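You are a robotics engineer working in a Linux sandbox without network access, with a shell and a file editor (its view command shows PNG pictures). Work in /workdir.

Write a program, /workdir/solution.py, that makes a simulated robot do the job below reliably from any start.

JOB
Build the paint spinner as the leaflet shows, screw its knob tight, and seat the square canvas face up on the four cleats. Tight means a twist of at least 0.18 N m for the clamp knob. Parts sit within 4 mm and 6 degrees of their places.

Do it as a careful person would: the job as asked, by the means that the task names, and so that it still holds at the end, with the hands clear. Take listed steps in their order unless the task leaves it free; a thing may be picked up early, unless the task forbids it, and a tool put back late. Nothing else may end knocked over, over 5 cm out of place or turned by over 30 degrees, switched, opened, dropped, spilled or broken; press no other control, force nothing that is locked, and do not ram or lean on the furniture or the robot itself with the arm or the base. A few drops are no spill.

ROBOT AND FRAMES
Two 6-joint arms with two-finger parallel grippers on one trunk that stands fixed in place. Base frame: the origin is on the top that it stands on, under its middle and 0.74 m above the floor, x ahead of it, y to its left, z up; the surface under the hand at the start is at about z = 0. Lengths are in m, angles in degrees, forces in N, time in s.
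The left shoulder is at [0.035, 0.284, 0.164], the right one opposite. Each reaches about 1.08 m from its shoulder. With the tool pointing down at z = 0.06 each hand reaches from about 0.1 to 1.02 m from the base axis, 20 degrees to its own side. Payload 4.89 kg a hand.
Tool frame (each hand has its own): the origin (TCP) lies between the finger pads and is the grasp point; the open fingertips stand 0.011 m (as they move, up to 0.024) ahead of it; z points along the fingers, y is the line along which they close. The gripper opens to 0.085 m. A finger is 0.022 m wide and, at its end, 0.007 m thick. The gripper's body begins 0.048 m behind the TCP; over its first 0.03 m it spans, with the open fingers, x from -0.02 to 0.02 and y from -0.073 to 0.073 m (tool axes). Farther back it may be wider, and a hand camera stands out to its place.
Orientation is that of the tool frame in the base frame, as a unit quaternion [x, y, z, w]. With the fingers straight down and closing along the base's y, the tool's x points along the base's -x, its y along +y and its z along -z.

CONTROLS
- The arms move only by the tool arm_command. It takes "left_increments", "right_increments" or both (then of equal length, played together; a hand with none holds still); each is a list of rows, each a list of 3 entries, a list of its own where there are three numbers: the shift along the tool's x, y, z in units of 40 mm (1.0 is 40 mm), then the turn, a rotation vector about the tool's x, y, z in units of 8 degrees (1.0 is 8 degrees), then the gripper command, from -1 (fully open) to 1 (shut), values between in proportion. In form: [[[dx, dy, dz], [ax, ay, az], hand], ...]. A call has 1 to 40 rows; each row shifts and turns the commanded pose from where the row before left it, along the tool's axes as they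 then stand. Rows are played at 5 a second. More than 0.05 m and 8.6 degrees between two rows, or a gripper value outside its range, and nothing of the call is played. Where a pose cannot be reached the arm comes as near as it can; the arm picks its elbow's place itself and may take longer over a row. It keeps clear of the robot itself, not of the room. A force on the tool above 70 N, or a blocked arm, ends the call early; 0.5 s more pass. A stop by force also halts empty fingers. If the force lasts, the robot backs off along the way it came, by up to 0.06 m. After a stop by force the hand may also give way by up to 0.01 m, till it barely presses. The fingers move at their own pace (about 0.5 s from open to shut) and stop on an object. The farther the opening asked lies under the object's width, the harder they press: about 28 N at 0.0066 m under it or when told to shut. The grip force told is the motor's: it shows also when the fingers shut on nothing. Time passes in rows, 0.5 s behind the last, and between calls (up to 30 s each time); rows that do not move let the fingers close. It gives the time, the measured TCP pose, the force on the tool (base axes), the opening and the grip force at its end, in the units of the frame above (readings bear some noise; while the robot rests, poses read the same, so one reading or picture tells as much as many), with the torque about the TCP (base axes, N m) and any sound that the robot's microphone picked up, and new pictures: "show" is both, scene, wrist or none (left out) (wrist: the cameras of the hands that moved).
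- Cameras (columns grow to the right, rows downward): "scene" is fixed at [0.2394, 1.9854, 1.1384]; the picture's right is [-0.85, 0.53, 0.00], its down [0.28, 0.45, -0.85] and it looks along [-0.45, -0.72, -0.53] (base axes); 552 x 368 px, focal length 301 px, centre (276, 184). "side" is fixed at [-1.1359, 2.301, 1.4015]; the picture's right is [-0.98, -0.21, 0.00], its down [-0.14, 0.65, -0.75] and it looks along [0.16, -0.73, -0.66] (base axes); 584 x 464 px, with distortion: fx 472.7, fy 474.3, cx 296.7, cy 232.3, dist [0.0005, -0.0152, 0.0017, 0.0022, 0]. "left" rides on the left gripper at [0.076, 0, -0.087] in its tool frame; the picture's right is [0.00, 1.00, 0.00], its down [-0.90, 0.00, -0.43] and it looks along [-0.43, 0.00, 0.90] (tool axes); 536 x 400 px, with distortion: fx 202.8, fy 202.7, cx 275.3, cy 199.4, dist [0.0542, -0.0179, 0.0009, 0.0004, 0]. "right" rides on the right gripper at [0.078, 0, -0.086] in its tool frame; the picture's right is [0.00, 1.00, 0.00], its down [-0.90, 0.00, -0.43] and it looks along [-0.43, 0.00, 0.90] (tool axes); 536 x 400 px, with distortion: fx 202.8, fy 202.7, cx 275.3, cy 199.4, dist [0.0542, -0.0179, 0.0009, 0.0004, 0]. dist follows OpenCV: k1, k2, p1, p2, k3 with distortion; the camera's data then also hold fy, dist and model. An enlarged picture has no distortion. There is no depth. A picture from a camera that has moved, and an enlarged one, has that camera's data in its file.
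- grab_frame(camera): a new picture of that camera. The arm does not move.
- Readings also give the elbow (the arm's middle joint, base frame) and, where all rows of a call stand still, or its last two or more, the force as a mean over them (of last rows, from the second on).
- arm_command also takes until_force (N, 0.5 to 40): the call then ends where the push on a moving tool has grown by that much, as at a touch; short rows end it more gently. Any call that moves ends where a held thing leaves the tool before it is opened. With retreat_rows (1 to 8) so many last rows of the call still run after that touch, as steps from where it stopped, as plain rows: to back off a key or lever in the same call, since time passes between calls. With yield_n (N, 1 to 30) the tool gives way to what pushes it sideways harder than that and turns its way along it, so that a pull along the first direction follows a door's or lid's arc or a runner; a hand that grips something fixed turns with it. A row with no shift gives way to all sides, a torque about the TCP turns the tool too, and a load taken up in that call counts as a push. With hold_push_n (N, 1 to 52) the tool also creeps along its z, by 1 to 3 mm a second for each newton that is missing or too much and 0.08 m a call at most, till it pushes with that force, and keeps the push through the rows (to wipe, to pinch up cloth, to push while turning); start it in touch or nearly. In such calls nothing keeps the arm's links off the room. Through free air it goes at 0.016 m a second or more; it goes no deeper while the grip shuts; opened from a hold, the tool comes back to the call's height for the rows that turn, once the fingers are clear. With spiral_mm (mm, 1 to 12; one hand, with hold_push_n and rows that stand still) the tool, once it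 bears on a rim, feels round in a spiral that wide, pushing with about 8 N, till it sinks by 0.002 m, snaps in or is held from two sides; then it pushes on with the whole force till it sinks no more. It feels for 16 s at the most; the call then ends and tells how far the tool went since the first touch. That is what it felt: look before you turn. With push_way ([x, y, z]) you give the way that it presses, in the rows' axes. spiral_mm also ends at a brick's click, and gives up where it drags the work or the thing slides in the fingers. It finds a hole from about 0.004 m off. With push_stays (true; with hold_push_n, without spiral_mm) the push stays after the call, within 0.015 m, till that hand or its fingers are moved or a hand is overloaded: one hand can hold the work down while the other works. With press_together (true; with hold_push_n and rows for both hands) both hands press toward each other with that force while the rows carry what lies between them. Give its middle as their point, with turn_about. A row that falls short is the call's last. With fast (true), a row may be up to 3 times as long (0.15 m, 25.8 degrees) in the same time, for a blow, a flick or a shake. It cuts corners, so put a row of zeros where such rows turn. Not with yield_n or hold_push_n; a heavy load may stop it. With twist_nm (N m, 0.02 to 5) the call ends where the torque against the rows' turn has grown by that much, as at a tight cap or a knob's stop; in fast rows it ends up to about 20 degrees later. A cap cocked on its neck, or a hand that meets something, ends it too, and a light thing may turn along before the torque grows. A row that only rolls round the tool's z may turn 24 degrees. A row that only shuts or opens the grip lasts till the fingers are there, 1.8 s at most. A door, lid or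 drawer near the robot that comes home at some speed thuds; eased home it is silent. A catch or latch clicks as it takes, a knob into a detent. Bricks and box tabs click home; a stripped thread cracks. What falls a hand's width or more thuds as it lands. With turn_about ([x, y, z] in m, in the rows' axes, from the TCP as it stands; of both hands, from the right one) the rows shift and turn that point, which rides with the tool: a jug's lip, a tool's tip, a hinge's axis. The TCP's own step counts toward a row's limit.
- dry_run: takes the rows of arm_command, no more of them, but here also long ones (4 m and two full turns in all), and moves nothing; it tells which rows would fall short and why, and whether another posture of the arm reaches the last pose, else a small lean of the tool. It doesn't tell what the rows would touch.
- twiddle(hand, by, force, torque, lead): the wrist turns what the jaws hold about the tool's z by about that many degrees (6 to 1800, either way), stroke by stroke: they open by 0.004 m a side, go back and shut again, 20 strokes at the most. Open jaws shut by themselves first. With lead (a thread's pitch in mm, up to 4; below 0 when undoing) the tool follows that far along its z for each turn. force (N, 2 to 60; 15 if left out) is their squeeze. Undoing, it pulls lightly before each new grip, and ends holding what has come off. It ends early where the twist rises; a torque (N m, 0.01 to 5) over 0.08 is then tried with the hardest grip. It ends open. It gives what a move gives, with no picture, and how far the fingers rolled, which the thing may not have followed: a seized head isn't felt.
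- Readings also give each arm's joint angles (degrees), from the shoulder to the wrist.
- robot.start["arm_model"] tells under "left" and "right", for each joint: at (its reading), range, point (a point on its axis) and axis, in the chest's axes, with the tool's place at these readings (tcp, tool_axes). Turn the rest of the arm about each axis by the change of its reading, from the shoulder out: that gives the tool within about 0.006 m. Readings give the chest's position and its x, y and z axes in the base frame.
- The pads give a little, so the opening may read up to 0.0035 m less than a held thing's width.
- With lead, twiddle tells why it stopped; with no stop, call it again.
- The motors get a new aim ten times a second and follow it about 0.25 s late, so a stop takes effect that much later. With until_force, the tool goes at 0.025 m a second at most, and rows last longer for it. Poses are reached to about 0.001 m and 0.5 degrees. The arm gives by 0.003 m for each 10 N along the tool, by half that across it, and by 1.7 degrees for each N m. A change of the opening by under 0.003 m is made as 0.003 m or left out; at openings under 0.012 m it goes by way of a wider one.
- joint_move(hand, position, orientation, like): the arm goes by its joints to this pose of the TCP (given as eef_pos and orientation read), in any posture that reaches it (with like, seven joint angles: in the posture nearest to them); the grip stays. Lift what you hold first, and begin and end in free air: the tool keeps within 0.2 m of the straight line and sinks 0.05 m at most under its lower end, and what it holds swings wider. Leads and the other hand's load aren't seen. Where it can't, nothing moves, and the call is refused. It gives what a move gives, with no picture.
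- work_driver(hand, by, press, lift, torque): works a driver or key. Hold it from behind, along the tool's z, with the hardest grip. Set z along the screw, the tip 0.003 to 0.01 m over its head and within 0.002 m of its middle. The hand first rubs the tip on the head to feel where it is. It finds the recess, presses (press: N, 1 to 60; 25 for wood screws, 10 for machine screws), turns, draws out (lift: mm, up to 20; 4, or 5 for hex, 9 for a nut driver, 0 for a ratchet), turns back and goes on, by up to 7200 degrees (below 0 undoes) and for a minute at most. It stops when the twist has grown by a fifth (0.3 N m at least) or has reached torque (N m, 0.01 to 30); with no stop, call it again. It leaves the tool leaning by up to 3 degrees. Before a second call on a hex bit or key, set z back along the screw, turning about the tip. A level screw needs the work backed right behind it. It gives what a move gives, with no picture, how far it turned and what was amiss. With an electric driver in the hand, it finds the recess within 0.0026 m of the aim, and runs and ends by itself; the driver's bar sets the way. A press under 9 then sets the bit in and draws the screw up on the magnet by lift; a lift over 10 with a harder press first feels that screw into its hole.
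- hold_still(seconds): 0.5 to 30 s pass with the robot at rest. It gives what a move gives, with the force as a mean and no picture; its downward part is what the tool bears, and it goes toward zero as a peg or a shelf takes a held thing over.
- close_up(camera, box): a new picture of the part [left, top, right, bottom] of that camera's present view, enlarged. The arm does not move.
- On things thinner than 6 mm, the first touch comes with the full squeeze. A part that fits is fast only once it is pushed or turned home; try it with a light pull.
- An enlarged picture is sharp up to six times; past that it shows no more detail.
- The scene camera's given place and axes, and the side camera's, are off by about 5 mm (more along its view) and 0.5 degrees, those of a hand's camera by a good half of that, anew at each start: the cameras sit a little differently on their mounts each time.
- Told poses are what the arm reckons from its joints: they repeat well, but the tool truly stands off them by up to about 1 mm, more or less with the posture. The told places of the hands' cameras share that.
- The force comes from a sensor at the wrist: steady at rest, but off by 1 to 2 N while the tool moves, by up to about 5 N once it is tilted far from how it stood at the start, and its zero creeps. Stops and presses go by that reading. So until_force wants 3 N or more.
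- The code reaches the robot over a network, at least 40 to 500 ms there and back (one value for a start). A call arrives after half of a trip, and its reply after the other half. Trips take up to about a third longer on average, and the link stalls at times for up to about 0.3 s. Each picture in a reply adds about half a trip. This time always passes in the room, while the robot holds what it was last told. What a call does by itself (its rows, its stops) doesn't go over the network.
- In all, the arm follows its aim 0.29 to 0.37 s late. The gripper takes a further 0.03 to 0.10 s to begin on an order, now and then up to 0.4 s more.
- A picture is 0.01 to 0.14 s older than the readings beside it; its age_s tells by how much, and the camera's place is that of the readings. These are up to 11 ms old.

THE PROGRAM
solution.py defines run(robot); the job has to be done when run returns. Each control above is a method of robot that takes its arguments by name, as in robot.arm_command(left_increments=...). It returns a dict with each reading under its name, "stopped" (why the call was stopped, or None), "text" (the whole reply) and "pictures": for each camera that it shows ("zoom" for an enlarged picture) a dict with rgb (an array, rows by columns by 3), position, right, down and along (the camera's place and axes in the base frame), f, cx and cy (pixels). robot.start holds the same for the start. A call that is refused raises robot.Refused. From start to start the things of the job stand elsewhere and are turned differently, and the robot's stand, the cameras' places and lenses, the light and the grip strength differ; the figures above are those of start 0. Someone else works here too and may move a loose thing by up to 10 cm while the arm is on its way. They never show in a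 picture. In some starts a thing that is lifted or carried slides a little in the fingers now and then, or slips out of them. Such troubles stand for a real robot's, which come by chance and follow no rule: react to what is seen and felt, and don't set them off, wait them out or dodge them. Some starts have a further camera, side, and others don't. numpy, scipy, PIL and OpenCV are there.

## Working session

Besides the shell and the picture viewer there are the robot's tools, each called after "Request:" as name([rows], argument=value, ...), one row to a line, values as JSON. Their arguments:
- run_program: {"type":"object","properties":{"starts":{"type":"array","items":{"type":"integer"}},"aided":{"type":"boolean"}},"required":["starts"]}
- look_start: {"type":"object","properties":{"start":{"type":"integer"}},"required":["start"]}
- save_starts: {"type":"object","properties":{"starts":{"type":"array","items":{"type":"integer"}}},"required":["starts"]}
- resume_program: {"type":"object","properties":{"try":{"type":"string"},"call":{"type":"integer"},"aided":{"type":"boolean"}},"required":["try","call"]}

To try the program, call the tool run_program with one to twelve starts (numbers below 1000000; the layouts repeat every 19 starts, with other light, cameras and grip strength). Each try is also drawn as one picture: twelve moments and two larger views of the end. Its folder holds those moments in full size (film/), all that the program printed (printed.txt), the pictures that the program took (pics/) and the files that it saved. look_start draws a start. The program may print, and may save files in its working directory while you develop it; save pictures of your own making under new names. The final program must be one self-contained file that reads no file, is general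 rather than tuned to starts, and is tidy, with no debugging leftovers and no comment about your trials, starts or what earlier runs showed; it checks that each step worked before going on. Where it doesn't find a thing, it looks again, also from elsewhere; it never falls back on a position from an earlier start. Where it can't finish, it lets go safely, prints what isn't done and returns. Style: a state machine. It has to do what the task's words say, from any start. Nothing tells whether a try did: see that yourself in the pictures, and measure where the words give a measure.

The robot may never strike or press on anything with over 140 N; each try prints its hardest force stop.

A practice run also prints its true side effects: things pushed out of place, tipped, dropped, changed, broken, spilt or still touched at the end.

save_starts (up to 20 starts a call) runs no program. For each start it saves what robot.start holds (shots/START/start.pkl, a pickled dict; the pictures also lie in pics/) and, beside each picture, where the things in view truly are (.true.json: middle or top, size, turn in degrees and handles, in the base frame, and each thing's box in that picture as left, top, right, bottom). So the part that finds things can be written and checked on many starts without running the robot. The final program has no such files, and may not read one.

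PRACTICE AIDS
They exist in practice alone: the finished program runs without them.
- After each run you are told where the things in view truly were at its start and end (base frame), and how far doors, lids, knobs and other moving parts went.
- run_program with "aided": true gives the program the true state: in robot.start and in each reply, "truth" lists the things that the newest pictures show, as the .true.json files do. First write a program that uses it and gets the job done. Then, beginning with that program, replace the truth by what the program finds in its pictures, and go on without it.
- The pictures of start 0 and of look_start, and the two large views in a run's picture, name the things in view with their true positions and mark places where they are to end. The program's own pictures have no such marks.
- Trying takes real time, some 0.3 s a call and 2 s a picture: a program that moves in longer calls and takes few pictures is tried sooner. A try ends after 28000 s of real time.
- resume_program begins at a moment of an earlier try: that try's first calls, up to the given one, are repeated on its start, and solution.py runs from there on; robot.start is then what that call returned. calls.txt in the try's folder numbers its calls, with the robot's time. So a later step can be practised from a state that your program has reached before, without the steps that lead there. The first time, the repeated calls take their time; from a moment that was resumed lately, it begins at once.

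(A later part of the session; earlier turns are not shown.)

Request:
run_program(starts=[43,44,45,46,47,48,49,50,51,52,53,54], aided=true)

```text
start 43: the program ran to its end; ended at 1059 s after 465 calls; force stops 0; side effects: none; picture: runs/069_start43/film.png
truly, at the start (base frame, m): spinner foot middle [0.271, -0.031, 0.037], turned 163.0 degrees; spinner hub middle [0.073, 0.1, 0.03], turned 37.0 degrees; lower arm middle [0.295, 0.28, 0.015], turned -90.0 degrees; upper arm middle [0.355, 0.28, 0.015], turned -90.0 degrees; canvas cleat middle [0.403, 0.008, 0.033], turned 45.0 degrees; canvas cleat middle [0.465, -0.274, 0.033], turned -21.0 degrees; canvas cleat middle [0.312, -0.303, 0.021], turned 45.0 degrees; square canvas middle [0.39, -0.235, 0.085], turned -90.0 degrees; clamp knob middle [0.084, -0.063, 0.008], turned 151.0 degrees; spinner leaflet middle [0.58, 0.015, 0.133], turned -90.0 degrees; mailer leaflet middle [0.574, 0.535, 0.133], turned -90.0 degrees; spinner board middle [0.305, 0.015, 0.017], turned -90.0 degrees
truly, at the end (base frame, m): spinner foot middle [0.271, -0.031, 0.037], turned 163.0 degrees; thrust bearing middle [0.271, -0.031, 0.038], turned 129.0 degrees; spinner hub middle [0.271, -0.031, 0.073], turned 171.0 degrees; lower arm middle [0.27, -0.032, 0.081], turned 171.0 degrees; upper arm middle [0.27, -0.032, 0.081], turned -98.0 degrees; canvas cleat middle [0.28, 0.037, 0.1], turned -165.0 degrees; square canvas middle [0.27, -0.031, 0.122], turned -144.0 degrees; clamp knob middle [0.271, -0.031, 0.099], turned -56.0 degrees
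CARRY: the lower arm slipped out of the fingers
GRASP: the canvas slipped out of the fingers
The spinner is built, its knob is tight and the canvas is seated.

start 44: the program ran to its end; ended at 832 s after 379 calls; force stops 0; side effects: none; picture: runs/069_start44/film.png
truly, at the start (base frame, m): spinner foot middle [0.425, 0.055, 0.037], turned -18.0 degrees; thrust bearing middle [0.253, 0.179, 0.014], turned -2.0 degrees; spinner hub middle [0.194, 0.356, 0.039], turned -55.0 degrees; lower arm middle [0.335, 0.329, 0.015], turned -90.0 degrees; upper arm middle [0.41, 0.39, 0.015], turned -89.0 degrees; brass washer middle [0.235, -0.116, 0.019], turned -90.0 degrees; canvas cleat middle [0.384, -0.148, 0.033], turned 106.0 degrees; canvas cleat middle [0.388, -0.195, 0.033], turned 80.0 degrees; canvas cleat middle [0.408, -0.318, 0.033], turned 14.0 degrees; canvas cleat middle [0.336, -0.238, 0.033], turned -156.0 degrees; square canvas middle [0.43, -0.186, 0.085], turned -90.0 degrees; clamp knob middle [0.269, -0.332, 0.017], turned -99.0 degrees; spinner leaflet middle [0.635, 0.043, 0.133], turned -89.0 degrees; spinner board middle [0.345, 0.064, 0.017], turned -90.0 degrees
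truly, at the end (base frame, m): spinner foot middle [0.425, 0.055, 0.037], turned -18.0 degrees; thrust bearing middle [0.425, 0.055, 0.038], turned -7.0 degrees; spinner hub middle [0.425, 0.055, 0.073], turned -44.0 degrees; lower arm middle [0.425, 0.055, 0.081], turned -133.0 degrees; upper arm middle [0.425, 0.055, 0.081], turned -44.0 degrees; brass washer middle [0.425, 0.055, 0.089], turned -142.0 degrees; canvas cleat middle [0.475, 0.007, 0.1], turned 152.0 degrees; canvas cleat middle [0.472, 0.105, 0.1], turned 42.0 degrees; canvas cleat middle [0.375, 0.103, 0.1], turned -78.0 degrees; square canvas middle [0.426, 0.055, 0.122], turned 92.0 degrees; clamp knob middle [0.425, 0.055, 0.099], turned 24.0 degrees
The spinner is built, its knob is tight and the canvas is seated.

start 45: the program ran to its end; ended at 980 s after 378 calls; force stops 0; side effects: none; picture: runs/069_start45/film.png
truly, at the start (base frame, m): spinner foot middle [0.27, 0.015, 0.037], turned -90.0 degrees; spinner hub middle [0.156, 0.205, 0.039], turned -167.0 degrees; lower arm middle [0.295, 0.28, 0.015], turned -90.0 degrees; upper arm middle [0.38, 0.264, 0.015], turned 101.0 degrees; brass washer middle [0.195, -0.165, 0.019], turned -90.0 degrees; canvas cleat middle [0.398, 0.038, 0.033], turned 104.0 degrees; canvas cleat middle [0.294, -0.375, 0.033], turned -101.0 degrees; canvas cleat middle [0.465, -0.29, 0.033], turned -68.0 degrees; canvas cleat middle [0.321, -0.241, 0.033], turned -100.0 degrees; square canvas middle [0.39, -0.235, 0.085], turned -90.0 degrees; clamp knob middle [-0.01, -0.121, 0.008], turned 108.0 degrees; spinner leaflet middle [0.585, -0.008, 0.133], turned -90.0 degrees; mailer leaflet middle [0.573, 0.535, 0.133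], turned -90.0 degrees; spinner board middle [0.305, 0.015, 0.017], turned -90.0 degrees
truly, at the end (base frame, m): spinner foot middle [0.27, 0.015, 0.037], turned -90.0 degrees; thrust bearing middle [0.27, 0.016, 0.038], turned -128.0 degrees; spinner hub middle [0.27, 0.016, 0.073], turned 138.0 degrees; lower arm middle [0.27, 0.015, 0.081], turned -42.0 degrees; upper arm middle [0.27, 0.015, 0.081], turned -131.0 degrees; canvas cleat middle [0.322, -0.031, 0.1], turned 26.0 degrees; canvas cleat middle [0.22, 0.062, 0.1], turned -57.0 degrees; canvas cleat middle [0.225, -0.037, 0.1], turned -112.0 degrees; square canvas middle [0.272, 0.015, 0.122], turned -177.0 degrees
APPROACH: the bearing is not where it was
The spinner is built, its knob is tight and the canvas is seated.

start 46: the program ran to its end; ended at 873 s after 378 calls; force stops 0; side effects: none; picture: runs/069_start46/film.png
truly, at the start (base frame, m): spinner foot middle [0.329, 0.129, 0.037], turned 126.0 degrees; spinner hub middle [0.193, 0.395, 0.039], turned 105.0 degrees; lower arm middle [0.321, 0.394, 0.015], turned -88.0 degrees; upper arm middle [0.405, 0.417, 0.015], turned -73.0 degrees; brass washer middle [0.245, -0.115, 0.019], turned -90.0 degrees; canvas cleat middle [0.476, 0.164, 0.033], turned 105.0 degrees; canvas cleat middle [0.375, -0.27, 0.033], turned -16.0 degrees; canvas cleat middle [0.415, -0.319, 0.033], turned 149.0 degrees; canvas cleat middle [0.361, -0.325, 0.033], turned 116.0 degrees; square canvas middle [0.44, -0.185, 0.085], turned -90.0 degrees; spinner leaflet middle [0.63, 0.065, 0.133], turned -90.0 degrees; mailer leaflet middle [0.624, 0.585, 0.133], turned -90.0 degrees; spinner board middle [0.355, 0.065,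 0.017], turned -90.0 degrees
truly, at the end (base frame, m): spinner foot middle [0.329, 0.129, 0.037], turned 126.0 degrees; thrust bearing middle [0.33, 0.129, 0.038], turned -62.0 degrees; spinner hub middle [0.329, 0.129, 0.073], turned 55.0 degrees; lower arm middle [0.329, 0.129, 0.081], turned -34.0 degrees; upper arm middle [0.329, 0.129, 0.081], turned 55.0 degrees; brass washer middle [0.329, 0.129, 0.089], turned -175.0 degrees; canvas cleat middle [0.368, 0.186, 0.1], turned -139.0 degrees; canvas cleat middle [0.289, 0.072, 0.1], turned 101.0 degrees; square canvas middle [0.328, 0.129, 0.122], turned -169.0 degrees
The spinner is built, its knob is tight and the canvas is seated.

start 47: the program ran to its end; ended at 1142 s after 451 calls; force stops 0; side effects: none; picture: runs/069_start47/film.png
truly, at the start (base frame, m): spinner foot middle [0.402, 0.075, 0.037], turned -179.0 degrees; spinner hub middle [0.203, 0.095, 0.039], turned -47.0 degrees; lower arm middle [0.295, 0.33, 0.015], turned -90.0 degrees; upper arm middle [0.393, 0.343, 0.015], turned 107.0 degrees; square canvas middle [0.39, -0.185, 0.085], turned -90.0 degrees; spinner leaflet middle [0.585, 0.057, 0.133], turned -90.0 degrees; mailer leaflet middle [0.574, 0.585, 0.133], turned -90.0 degrees; spinner board middle [0.305, 0.065, 0.017], turned -90.0 degrees
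truly, at the end (base frame, m): spinner foot middle [0.402, 0.075, 0.037], turned -179.0 degrees; thrust bearing middle [0.402, 0.075, 0.038], turned -111.0 degrees; spinner hub middle [0.402, 0.075, 0.073], turned -97.0 degrees; lower arm middle [0.402, 0.075, 0.081], turned 173.0 degrees; upper arm middle [0.402, 0.075, 0.081], turned 85.0 degrees; canvas cleat middle [0.471, 0.067, 0.1], turned 158.0 degrees; square canvas middle [0.403, 0.076, 0.122], turned 129.0 degrees
APPROACH: a pose is out of reach
APPROACH: a pose is out of reach
APPROACH: a pose is out of reach
APPROACH: the bearing is not where it was
SURVEY: a pose is out of reach
CARRY: the lower arm slipped out of the fingers
APPROACH: the washer is not where it was
The spinner is built, its knob is tight and the canvas is seated.

start 48: the program ran to its end; ended at 921 s after 411 calls; force stops 0; side effects: none; picture: runs/069_start48/film.png
truly, at the start (base frame, m): spinner foot middle [0.416, -0.014, 0.037], turned 122.0 degrees; spinner hub middle [0.192, 0.343, 0.039], turned 116.0 degrees; lower arm middle [0.337, 0.341, 0.015], turned -103.0 degrees; upper arm middle [0.437, 0.332, 0.015], turned -105.0 degrees; canvas cleat middle [0.383, -0.17, 0.033], turned -154.0 degrees; canvas cleat middle [0.498, -0.258, 0.033], turned 177.0 degrees; canvas cleat middle [0.378, -0.308, 0.021], turned 93.0 degrees; square canvas middle [0.44, -0.235, 0.085], turned -90.0 degrees; spinner leaflet middle [0.63, 0.015, 0.133], turned -90.0 degrees; spinner board middle [0.355, 0.015, 0.017], turned -90.0 degrees
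truly, at the end (base frame, m): spinner foot middle [0.416, -0.014, 0.037], turned 122.0 degrees; thrust bearing middle [0.416, -0.014, 0.038], turned -64.0 degrees; spinner hub middle [0.416, -0.014, 0.073], turned -47.0 degrees; lower arm middle [0.415, -0.014, 0.081], turned 43.0 degrees; upper arm middle [0.415, -0.014, 0.081], turned -46.0 degrees; canvas cleat middle [0.368, 0.036, 0.1], turned -110.0 degrees; canvas cleat middle [0.464, -0.064, 0.1], turned 93.0 degrees; canvas cleat middle [0.365, -0.062, 0.1], turned 16.0 degrees; canvas cleat middle [0.466, 0.033, 0.1], turned 149.0 degrees; square canvas middle [0.416, -0.014, 0.122], turned 178.0 degrees
GRASP: the lower arm slipped out of the fingers
The spinner is built, its knob is tight and the canvas is seated.

start 49: the program ran to its end; ended at 1202 s after 501 calls; force stops 0; side effects: none; picture: runs/069_start49/film.png
truly, at the start (base frame, m): spinner foot middle [0.302, -0.07, 0.037], turned -147.0 degrees; thrust bearing middle [0.13, -0.2, 0.011], turned -139.0 degrees; spinner hub middle [0.21, 0.264, 0.039], turned -56.0 degrees; lower arm middle [0.294, 0.302, 0.015], turned 96.0 degrees; upper arm middle [0.367, 0.173, 0.015], turned 96.0 degrees; brass washer middle [0.192, -0.252, 0.019], turned -90.0 degrees; canvas cleat middle [0.271, -0.195, 0.033], turned -74.0 degrees; canvas cleat middle [0.314, -0.319, 0.033], turned 25.0 degrees; canvas cleat middle [0.296, -0.472, 0.033], turned -93.0 degrees; canvas cleat middle [0.447, -0.367, 0.033], turned 141.0 degrees; square canvas middle [0.387, -0.321, 0.085], turned -90.0 degrees; spinner leaflet middle [0.58, -0.085, 0.133], turned -90.0 degrees; spinner board middle [0.301, -0.072, 0.017], turned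 -90.0 degrees; mailer leaflet middle [0.574, 0.435, 0.133], turned -90.0 degrees
truly, at the end (base frame, m): spinner foot middle [0.302, -0.07, 0.037], turned -147.0 degrees; thrust bearing middle [0.301, -0.07, 0.038], turned -142.0 degrees; spinner hub middle [0.302, -0.07, 0.073], turned -54.0 degrees; lower arm middle [0.302, -0.07, 0.081], turned 126.0 degrees; upper arm middle [0.301, -0.07, 0.081], turned -143.0 degrees; canvas cleat middle [0.246, -0.112, 0.1], turned -37.0 degrees; canvas cleat middle [0.26, -0.014, 0.1], turned 46.0 degrees; square canvas middle [0.301, -0.07, 0.122], turned 172.0 degrees
APPROACH: the bearing lies otherwise than it seemed to
APPROACH: the bearing lies otherwise than it seemed to
APPROACH: the bearing lies otherwise than it seemed to
CARRY: the cleat slipped out of the fingers
CARRY: the canvas slipped out of the fingers
APPROACH: the canvas is not where it was
The spinner is built, its knob is tight and the canvas is seated.

start 50: the program ran to its end; ended at 892 s after 377 calls; force stops 0; side effects: none; picture: runs/069_start50/film.png
truly, at the start (base frame, m): spinner foot middle [0.382, 0.072, 0.037], turned -180.0 degrees; spinner hub middle [0.244, 0.365, 0.039], turned -49.0 degrees; lower arm middle [0.332, 0.303, 0.015], turned -95.0 degrees; upper arm middle [0.436, 0.329, 0.015], turned -92.0 degrees; canvas cleat middle [0.35, -0.12, 0.033], turned -122.0 degrees; square canvas middle [0.431, -0.263, 0.085], turned -89.0 degrees; spinner leaflet middle [0.629, -0.037, 0.133], turned -89.0 degrees; mailer leaflet middle [0.624, 0.485, 0.133], turned -90.0 degrees; spinner board middle [0.344, -0.014, 0.017], turned -89.0 degrees
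truly, at the end (base frame, m): spinner foot middle [0.382, 0.072, 0.037], turned -180.0 degrees; thrust bearing middle [0.382, 0.073, 0.038], turned -25.0 degrees; spinner hub middle [0.382, 0.072, 0.073], turned 43.0 degrees; lower arm middle [0.382, 0.072, 0.081], turned -48.0 degrees; upper arm middle [0.382, 0.072, 0.081], turned 44.0 degrees; canvas cleat middle [0.429, 0.021, 0.1], turned -126.0 degrees; canvas cleat middle [0.432, 0.12, 0.1], turned 143.0 degrees; square canvas middle [0.383, 0.072, 0.122], turned 177.0 degrees
The spinner is built, its knob is tight and the canvas is seated.

start 51: the program ran to its end; ended at 801 s after 377 calls; force stops 0; side effects: none; picture: runs/069_start51/film.png
truly, at the start (base frame, m): spinner foot middle [0.37, 0.095, 0.037], turned 82.0 degrees; spinner hub middle [0.111, 0.154, 0.03], turned -112.0 degrees; lower arm middle [0.345, 0.33, 0.015], turned -90.0 degrees; upper arm middle [0.405, 0.33, 0.015], turned -90.0 degrees; canvas cleat middle [0.334, -0.032, 0.033], turned -96.0 degrees; canvas cleat middle [0.379, -0.225, 0.033], turned 96.0 degrees; canvas cleat middle [0.486, -0.275, 0.033], turned 173.0 degrees; canvas cleat middle [0.412, -0.309, 0.033], turned -94.0 degrees; square canvas middle [0.44, -0.185, 0.085], turned -90.0 degrees; spinner leaflet middle [0.635, 0.05, 0.133], turned -89.0 degrees; mailer leaflet middle [0.624, 0.585, 0.133], turned -90.0 degrees; spinner board middle [0.355, 0.065, 0.017], turned -90.0 degrees
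truly, at the end (base frame, m): spinner foot middle [0.37, 0.095, 0.037], turned 82.0 degrees; thrust bearing middle [0.37, 0.094, 0.038], turned -96.0 degrees; spinner hub middle [0.37, 0.095, 0.073], turned -57.0 degrees; lower arm middle [0.37, 0.095, 0.081], turned -57.0 degrees; upper arm middle [0.37, 0.094, 0.081], turned 34.0 degrees; canvas cleat middle [0.312, 0.055, 0.1], turned -107.0 degrees; canvas cleat middle [0.427, 0.133, 0.1], turned 108.0 degrees; square canvas middle [0.37, 0.094, 0.122], turned 169.0 degrees
APPROACH: the lower arm lies otherwise than it seemed to
The spinner is built, its knob is tight and the canvas is seated.

start 52: the program ran to its end; ended at 935 s after 403 calls; force stops 0; side effects: none; picture: runs/069_start52/film.png
truly, at the start (base frame, m): spinner foot middle [0.331, -0.058, 0.037], turned 144.0 degrees; thrust bearing middle [0.295, 0.092, 0.014], turned 45.0 degrees; spinner hub middle [0.209, 0.27, 0.039], turned -144.0 degrees; lower arm middle [0.34, 0.265, 0.015], turned -81.0 degrees; upper arm middle [0.483, 0.248, 0.015], turned -94.0 degrees; canvas cleat middle [0.476, 0.074, 0.033], turned -109.0 degrees; canvas cleat middle [0.338, -0.421, 0.033], turned -128.0 degrees; canvas cleat middle [0.478, -0.295, 0.033], turned -16.0 degrees; canvas cleat middle [0.369, -0.336, 0.033], turned 174.0 degrees; square canvas middle [0.44, -0.285, 0.085], turned -90.0 degrees; spinner leaflet middle [0.634, -0.029, 0.133], turned -90.0 degrees; spinner board middle [0.355, -0.035, 0.017], turned -90.0 degrees; mailer leaflet middle [0.624, 0.485, 0.133], turned -90.0 degrees
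truly, at the end (base frame, m): spinner foot middle [0.331, -0.058, 0.037], turned 144.0 degrees; thrust bearing middle [0.331, -0.058, 0.038], turned 147.0 degrees; spinner hub middle [0.331, -0.058, 0.073], turned -179.0 degrees; lower arm middle [0.331, -0.058, 0.081], turned 0.0 degrees; upper arm middle [0.331, -0.058, 0.081], turned -88.0 degrees; canvas cleat middle [0.4, -0.058, 0.1], turned -68.0 degrees; canvas cleat middle [0.329, 0.011, 0.1], turned -16.0 degrees; canvas cleat middle [0.333, -0.128, 0.1], turned -146.0 degrees; square canvas middle [0.33, -0.058, 0.122], turned -134.0 degrees
GRASP: the fingers did not close on the upper arm as they should
APPROACH: the upper arm is not where it was
The spinner is built, its knob is tight and the canvas is seated.

start 53: the program ran to its end; ended at 1032 s after 435 calls; force stops 0; side effects: none; picture: runs/069_start53/film.png
truly, at the start (base frame, m): spinner foot middle [0.303, 0.042, 0.037], turned -73.0 degrees; spinner hub middle [0.228, 0.419, 0.039], turned -85.0 degrees; lower arm middle [0.295, 0.33, 0.015], turned -90.0 degrees; upper arm middle [0.337, 0.319, 0.015], turned -88.0 degrees; canvas cleat middle [0.436, 0.026, 0.033], turned 60.0 degrees; canvas cleat middle [0.343, -0.291, 0.033], turned 179.0 degrees; canvas cleat middle [0.329, -0.208, 0.033], turned -169.0 degrees; square canvas middle [0.39, -0.185, 0.085], turned -90.0 degrees; spinner leaflet middle [0.58, 0.065, 0.133], turned -90.0 degrees; mailer leaflet middle [0.574, 0.585, 0.133], turned -90.0 degrees; spinner board middle [0.305, 0.065, 0.017], turned -90.0 degrees
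truly, at the end (base frame, m): spinner foot middle [0.303, 0.042, 0.037], turned -73.0 degrees; thrust bearing middle [0.303, 0.042, 0.038], turned 88.0 degrees; spinner hub middle [0.303, 0.042, 0.073], turned -137.0 degrees; lower arm middle [0.303, 0.042, 0.081], turned -47.0 degrees; upper arm middle [0.303, 0.042, 0.081], turned -136.0 degrees; canvas cleat middle [0.253, -0.007, 0.1], turned -74.0 degrees; square canvas middle [0.302, 0.042, 0.122], turned 179.0 degrees
CARRY: the cleat slipped out of the fingers
APPROACH: the canvas lies otherwise than it seemed to
The spinner is built, its knob is tight and the canvas is seated.

start 54: the program ran to its end; ended at 902 s after 422 calls; force stops 0; side effects: none; picture: runs/069_start54/film.png
truly, at the start (base frame, m): spinner foot middle [0.325, -0.009, 0.037], turned 101.0 degrees; spinner hub middle [0.213, 0.374, 0.039], turned -114.0 degrees; lower arm middle [0.345, 0.28, 0.015], turned -90.0 degrees; upper arm middle [0.439, 0.299, 0.015], turned -63.0 degrees; brass washer middle [0.245, -0.165, 0.019], turned -90.0 degrees; canvas cleat middle [0.402, -0.204, 0.033], turned 96.0 degrees; canvas cleat middle [0.481, -0.295, 0.033], turned 21.0 degrees; canvas cleat middle [0.388, -0.308, 0.033], turned -63.0 degrees; canvas cleat middle [0.335, -0.372, 0.033], turned 39.0 degrees; square canvas middle [0.44, -0.235, 0.085], turned -90.0 degrees; spinner leaflet middle [0.637, 0.017, 0.133], turned -90.0 degrees; spinner board middle [0.355, 0.015, 0.017], turned -90.0 degrees
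truly, at the end (base frame, m): spinner foot middle [0.325, -0.009, 0.037], turned 101.0 degrees; thrust bearing middle [0.325, -0.01, 0.038], turned -142.0 degrees; spinner hub middle [0.325, -0.01, 0.073], turned -87.0 degrees; lower arm middle [0.325, -0.01, 0.081], turned 3.0 degrees; upper arm middle [0.325, -0.01, 0.081], turned -86.0 degrees; brass washer middle [0.324, -0.009, 0.089], turned -44.0 degrees; canvas cleat middle [0.393, -0.005, 0.1], turned 14.0 degrees; canvas cleat middle [0.32, 0.059, 0.1], turned 10.0 degrees; canvas cleat middle [0.256, -0.014, 0.1], turned -118.0 degrees; canvas cleat middle [0.33, -0.079, 0.1], turned 53.0 degrees; square canvas middle [0.324, -0.01, 0.122], turned -131.0 degrees
GRASP: the cleat slipped out of the fingers
AUDIT: a pose is out of reach
The spinner is built, its knob is tight and the canvas is seated.
```

```bash
cd /workdir; grep -h -i "out of reach" runs/069_start47/log.txt runs/069_start54/log.txt | grep "#" | cut -c1-420; grep -n -m14 -A0 "plan \|TROUBLE" runs/069_start47/log.txt | cut -c1-170
```

```text
  #50 arm_com right {} [0.1827, 0.419, 0.0691] F [-1.0, 0.2, 1.9] w 0.0493  ["right hand out of reach, approached as far as the arm can: row 26 (row 26: the arm would meet the robot's body; short by 0.004 m and 2.0 degrees)"]
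  #52 arm_com right {} [0.181, 0.4217, 0.0824] F [-1.0, 0.3, 2.6] w 0.0493  ["right hand out of reach, approached as far as the arm can: row 39 (row 39: the arm would meet the robot's body; short by 0.015 m and 0.0 degrees)"]
  #55 arm_com right {} [0.185, 0.4173, 0.0789] F [-0.7, 0.0, 2.2] w 0.0493  ["right hand out of reach, approached as far as the arm can: row 4 (row 4: the arm would meet the robot's body; short by 0.012 m and 5.0 degrees)"]
  #61 arm_com right {} [0.1814, 0.4203, 0.0712] F [-0.8, 0.3, 2.0] w 0.0493  ["right hand out of reach, approached as far as the arm can: row 2 (row 2: the arm would meet the robot's body; short by 0.017 m and 0.0 degrees)"]
  #405 arm_com right {} [0.2285, 0.0198, 0.285] F [1.0, 2.2, 0.5] w 0.0272  ['right hand out of reach, approached as far as the arm can: row 6 (row 6: the arm would meet the other arm; short by 0.012 m and 6.0 degrees)']
8:    plan right detour cost 8.7+2.4 lean 40/40 w 31 [63. 69. 30. 78. 55. 56.] [ 44.  23. 111.  96.  75.  18.]
--
11:TROUBLE approach a pose is out of reach
--
14:    plan right detour cost 8.8+2.6 lean 40/40 w 31 [  63.   69.   30.   78.   55. -124.] [  33.   14.  128.  115.   59. -135.]
--
17:TROUBLE approach a pose is out of reach
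--
20:    plan right detour cost 11.7+2.4 lean 40/40 w 31 [63. 69. 30. 78. 55. 56.] [ 44.  23. 111.  96.  75.  18.]
--
23:TROUBLE approach a pose is out of reach
--
26:    plan right detour cost 11.8+2.6 lean 40/40 w 31 [  63.   69.   30.   78.   55. -124.] [  33.   14.  128.  115.   59. -135.]
--
29:TROUBLE approach the bearing is not where it was
--
33:TROUBLE survey a pose is out of reach
--
38:    plan left  cost 3.4+1.0 lean 20/19 w 31 [-28. -20. 153. 115.  99. -24.] [ 24.  18. 111. 111.  81.  25.]
--
54:    plan left  cost 0.1+0.0 lean 0/0 w 58 [ 44.  -3. 143. 140.  90.  51.] [ 29.  10. 122. 131.  90. -11.]
--
70:    plan right  cost 1.0+0.1 lean 0/0 w 22 [ 64.  55.  55. 110.  90. -26.] [ 40.  25.  97. 122.  90.  45.]
--
79:TROUBLE carry the lower arm slipped out of the fingers
--
88:    plan right  cost 0.5+0.1 lean 0/0 w 22 [ 59.  41.  81. 122.  90. -20.] [ 46.  20. 105. 124.  90.  50.]
```

```bash
cd /workdir && grep -E "inspect .*bearing|TROUBLE|^SURVEY|HOIST|inspect.*canvas|\('canvas', \([^)]*\)\)\]$" runs/069_start49/log.txt | cut -c1-150 | head -20; echo; grep -B6 -A6 "did not close" runs/069_start52/log.txt | cut -c1-150 | head -14; grep "inspect.*canvas" runs/069_start53/log.txt runs/069_start43/log.txt | cut -c1-170; grep -o "('canvas', ([^)]*))" runs/069_start53/log.txt
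```

```text
SURVEY bearing #47 t84 cpu5
     [('bearing', ([124, -199, 14], 0)), ('hub', ([209, 264, 39], 0)), ('lower arm', ([295, 304, 15], 0)), ('upper arm', ([367, 175, 15], 0)), ('washe
    inspect v20 sh 0.79 True bearing [ 130.2 -199.9   12.6] t24 y0 | err [0.2 0.1 1.6] t26 y-139.0 
TROUBLE approach the bearing lies otherwise than it seemed to
    inspect v21 sh 0.88 True bearing [ 131.8 -201.1   10.5] t33 y1 | err [ 1.8 -1.1 -0.5] t26 y-139.0 
TROUBLE approach the bearing lies otherwise than it seemed to
    inspect v22 sh 0.83 True bearing [ 130.  -200.4   11.9] t23 y0 | err [-0.  -0.4  0.9] t26 y-139.0 
TROUBLE approach the bearing lies otherwise than it seemed to
    inspect v23 sh 0.83 True bearing [ 130.2 -200.3   11.6] t23 y0 | err [ 0.2 -0.3  0.6] t26 y-139.0 
TROUBLE carry the cleat slipped out of the fingers
SURVEY cleat #320 t788 cpu31
     [('cleat', ([299, -247, 20], 78)), ('canvas', ([387, -320, 85], 90))]
    inspect v112 sh 0.95 True canvas [ 386.5 -321.5   84.3] t90 y-90 | err [-0.5 -0.5 -0.7] t90 y-90.0 
TROUBLE carry the canvas slipped out of the fingers
SURVEY canvas #404 t965 cpu42
     [('canvas', ([389, -339, 85], 89))]
    inspect v129 sh 0.93 False canvas [ 307.7 -274.2   34.7] t177 y100 | err [-0.3  1.8 -0.3] t173 y-80.0 
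TROUBLE approach the canvas is not where it was
    inspect_canvas v130 sh 0.99 True canvas [ 308.2 -275.2   35.9] t173 y100 | err [0.2 0.8 0.9] t173 y-80.0
    inspect v130 sh 0.99 True canvas [ 308.2 -275.2   35.9] t173 y100 | err [0.2 0.8 0.9] t173 y-80.0 

PLAN upper arm #113 t231 cpu20
    plan left  cost 0.1+0.1 lean 0/0 w 22 [ 10.  14. 126. 140.  90. -83.] [ 49.  20. 104. 124.  90. -37.]
APPROACH upper arm #113 t231 cpu20
    inspect v38 sh 0.64 True upper arm [482.9 247.7  15.1] t0 y86 | err [-0.1 -0.3  0.1] t0 y-94.0 
GRASP upper arm #116 t239 cpu20
  #120 arm_com left {'until_force': 5} [0.4806, 0.2044, 0.0346] F [-0.5, -1.2, -0.1] w 0.0403  
TROUBLE grasp the fingers did not close on the upper arm as they should
RECOVER upper arm #123 t251 cpu20
PLAN upper arm #123 t251 cpu20
    plan left  cost 0.2+0.1 lean 0/0 w 22 [ 11.  14. 126. 140.  90.  97.] [ 43.  11. 116. 127.  90. -43.]
APPROACH upper arm #123 t251 cpu20
    inspect v40 sh 0.72 False upper arm [424.7 254.5  15. ] t0 y89 | err [-0.3  0.5 -0. ] t0 y-91.0 
TROUBLE approach the upper arm is not where it was
runs/069_start53/log.txt:    inspect v109 sh 0.63 True canvas [ 391.1 -180.8   84.3] t90 y-90 | err [ 1.1  4.2 -0.7] t90 y-90.0 
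runs/069_start53/log.txt:    inspect v111 sh 0.94 True canvas [ 391.5 -184.    84.4] t90 y-90 | err [ 1.5  1.  -0.6] t90 y-90.0 
runs/069_start43/log.txt:    inspect v106 sh 0.95 True canvas [ 390.7 -236.    84.4] t90 y-90 | err [ 0.7 -1.  -0.6] t90 y-90.0 
runs/069_start43/log.txt:    inspect v122 sh 0.95 True canvas [ 390.3 -236.    84.4] t90 y-90 | err [ 0.3 -1.  -0.6] t90 y-90.0 
('canvas', ([391, -186, 85], 90))
('canvas', ([391, -186, 85], 90))
```

```bash
cd /workdir && wc -l src/*.py && cat build.sh
```

```text
   138 src/a_head.py
   275 src/b_arm.py
   125 src/c_cam.py
   248 src/d_shapes.py
   116 src/e_fit.py
   298 src/f_scene.py
   450 src/g_plan.py
   276 src/h_pilot.py
   534 src/i_job.py
  2460 total
#!/bin/sh
# ./build.sh [dev] [extra files]
cd /workdir
if [ "$1" = dev ]; then shift; cat src/*.py dev/rec.py dev/trace.py "$@" > solution.py; else cat src/*.py > solution.py; fi
python3 -c "import ast;ast.parse(open('solution.py').read())" && wc -l solution.py
```

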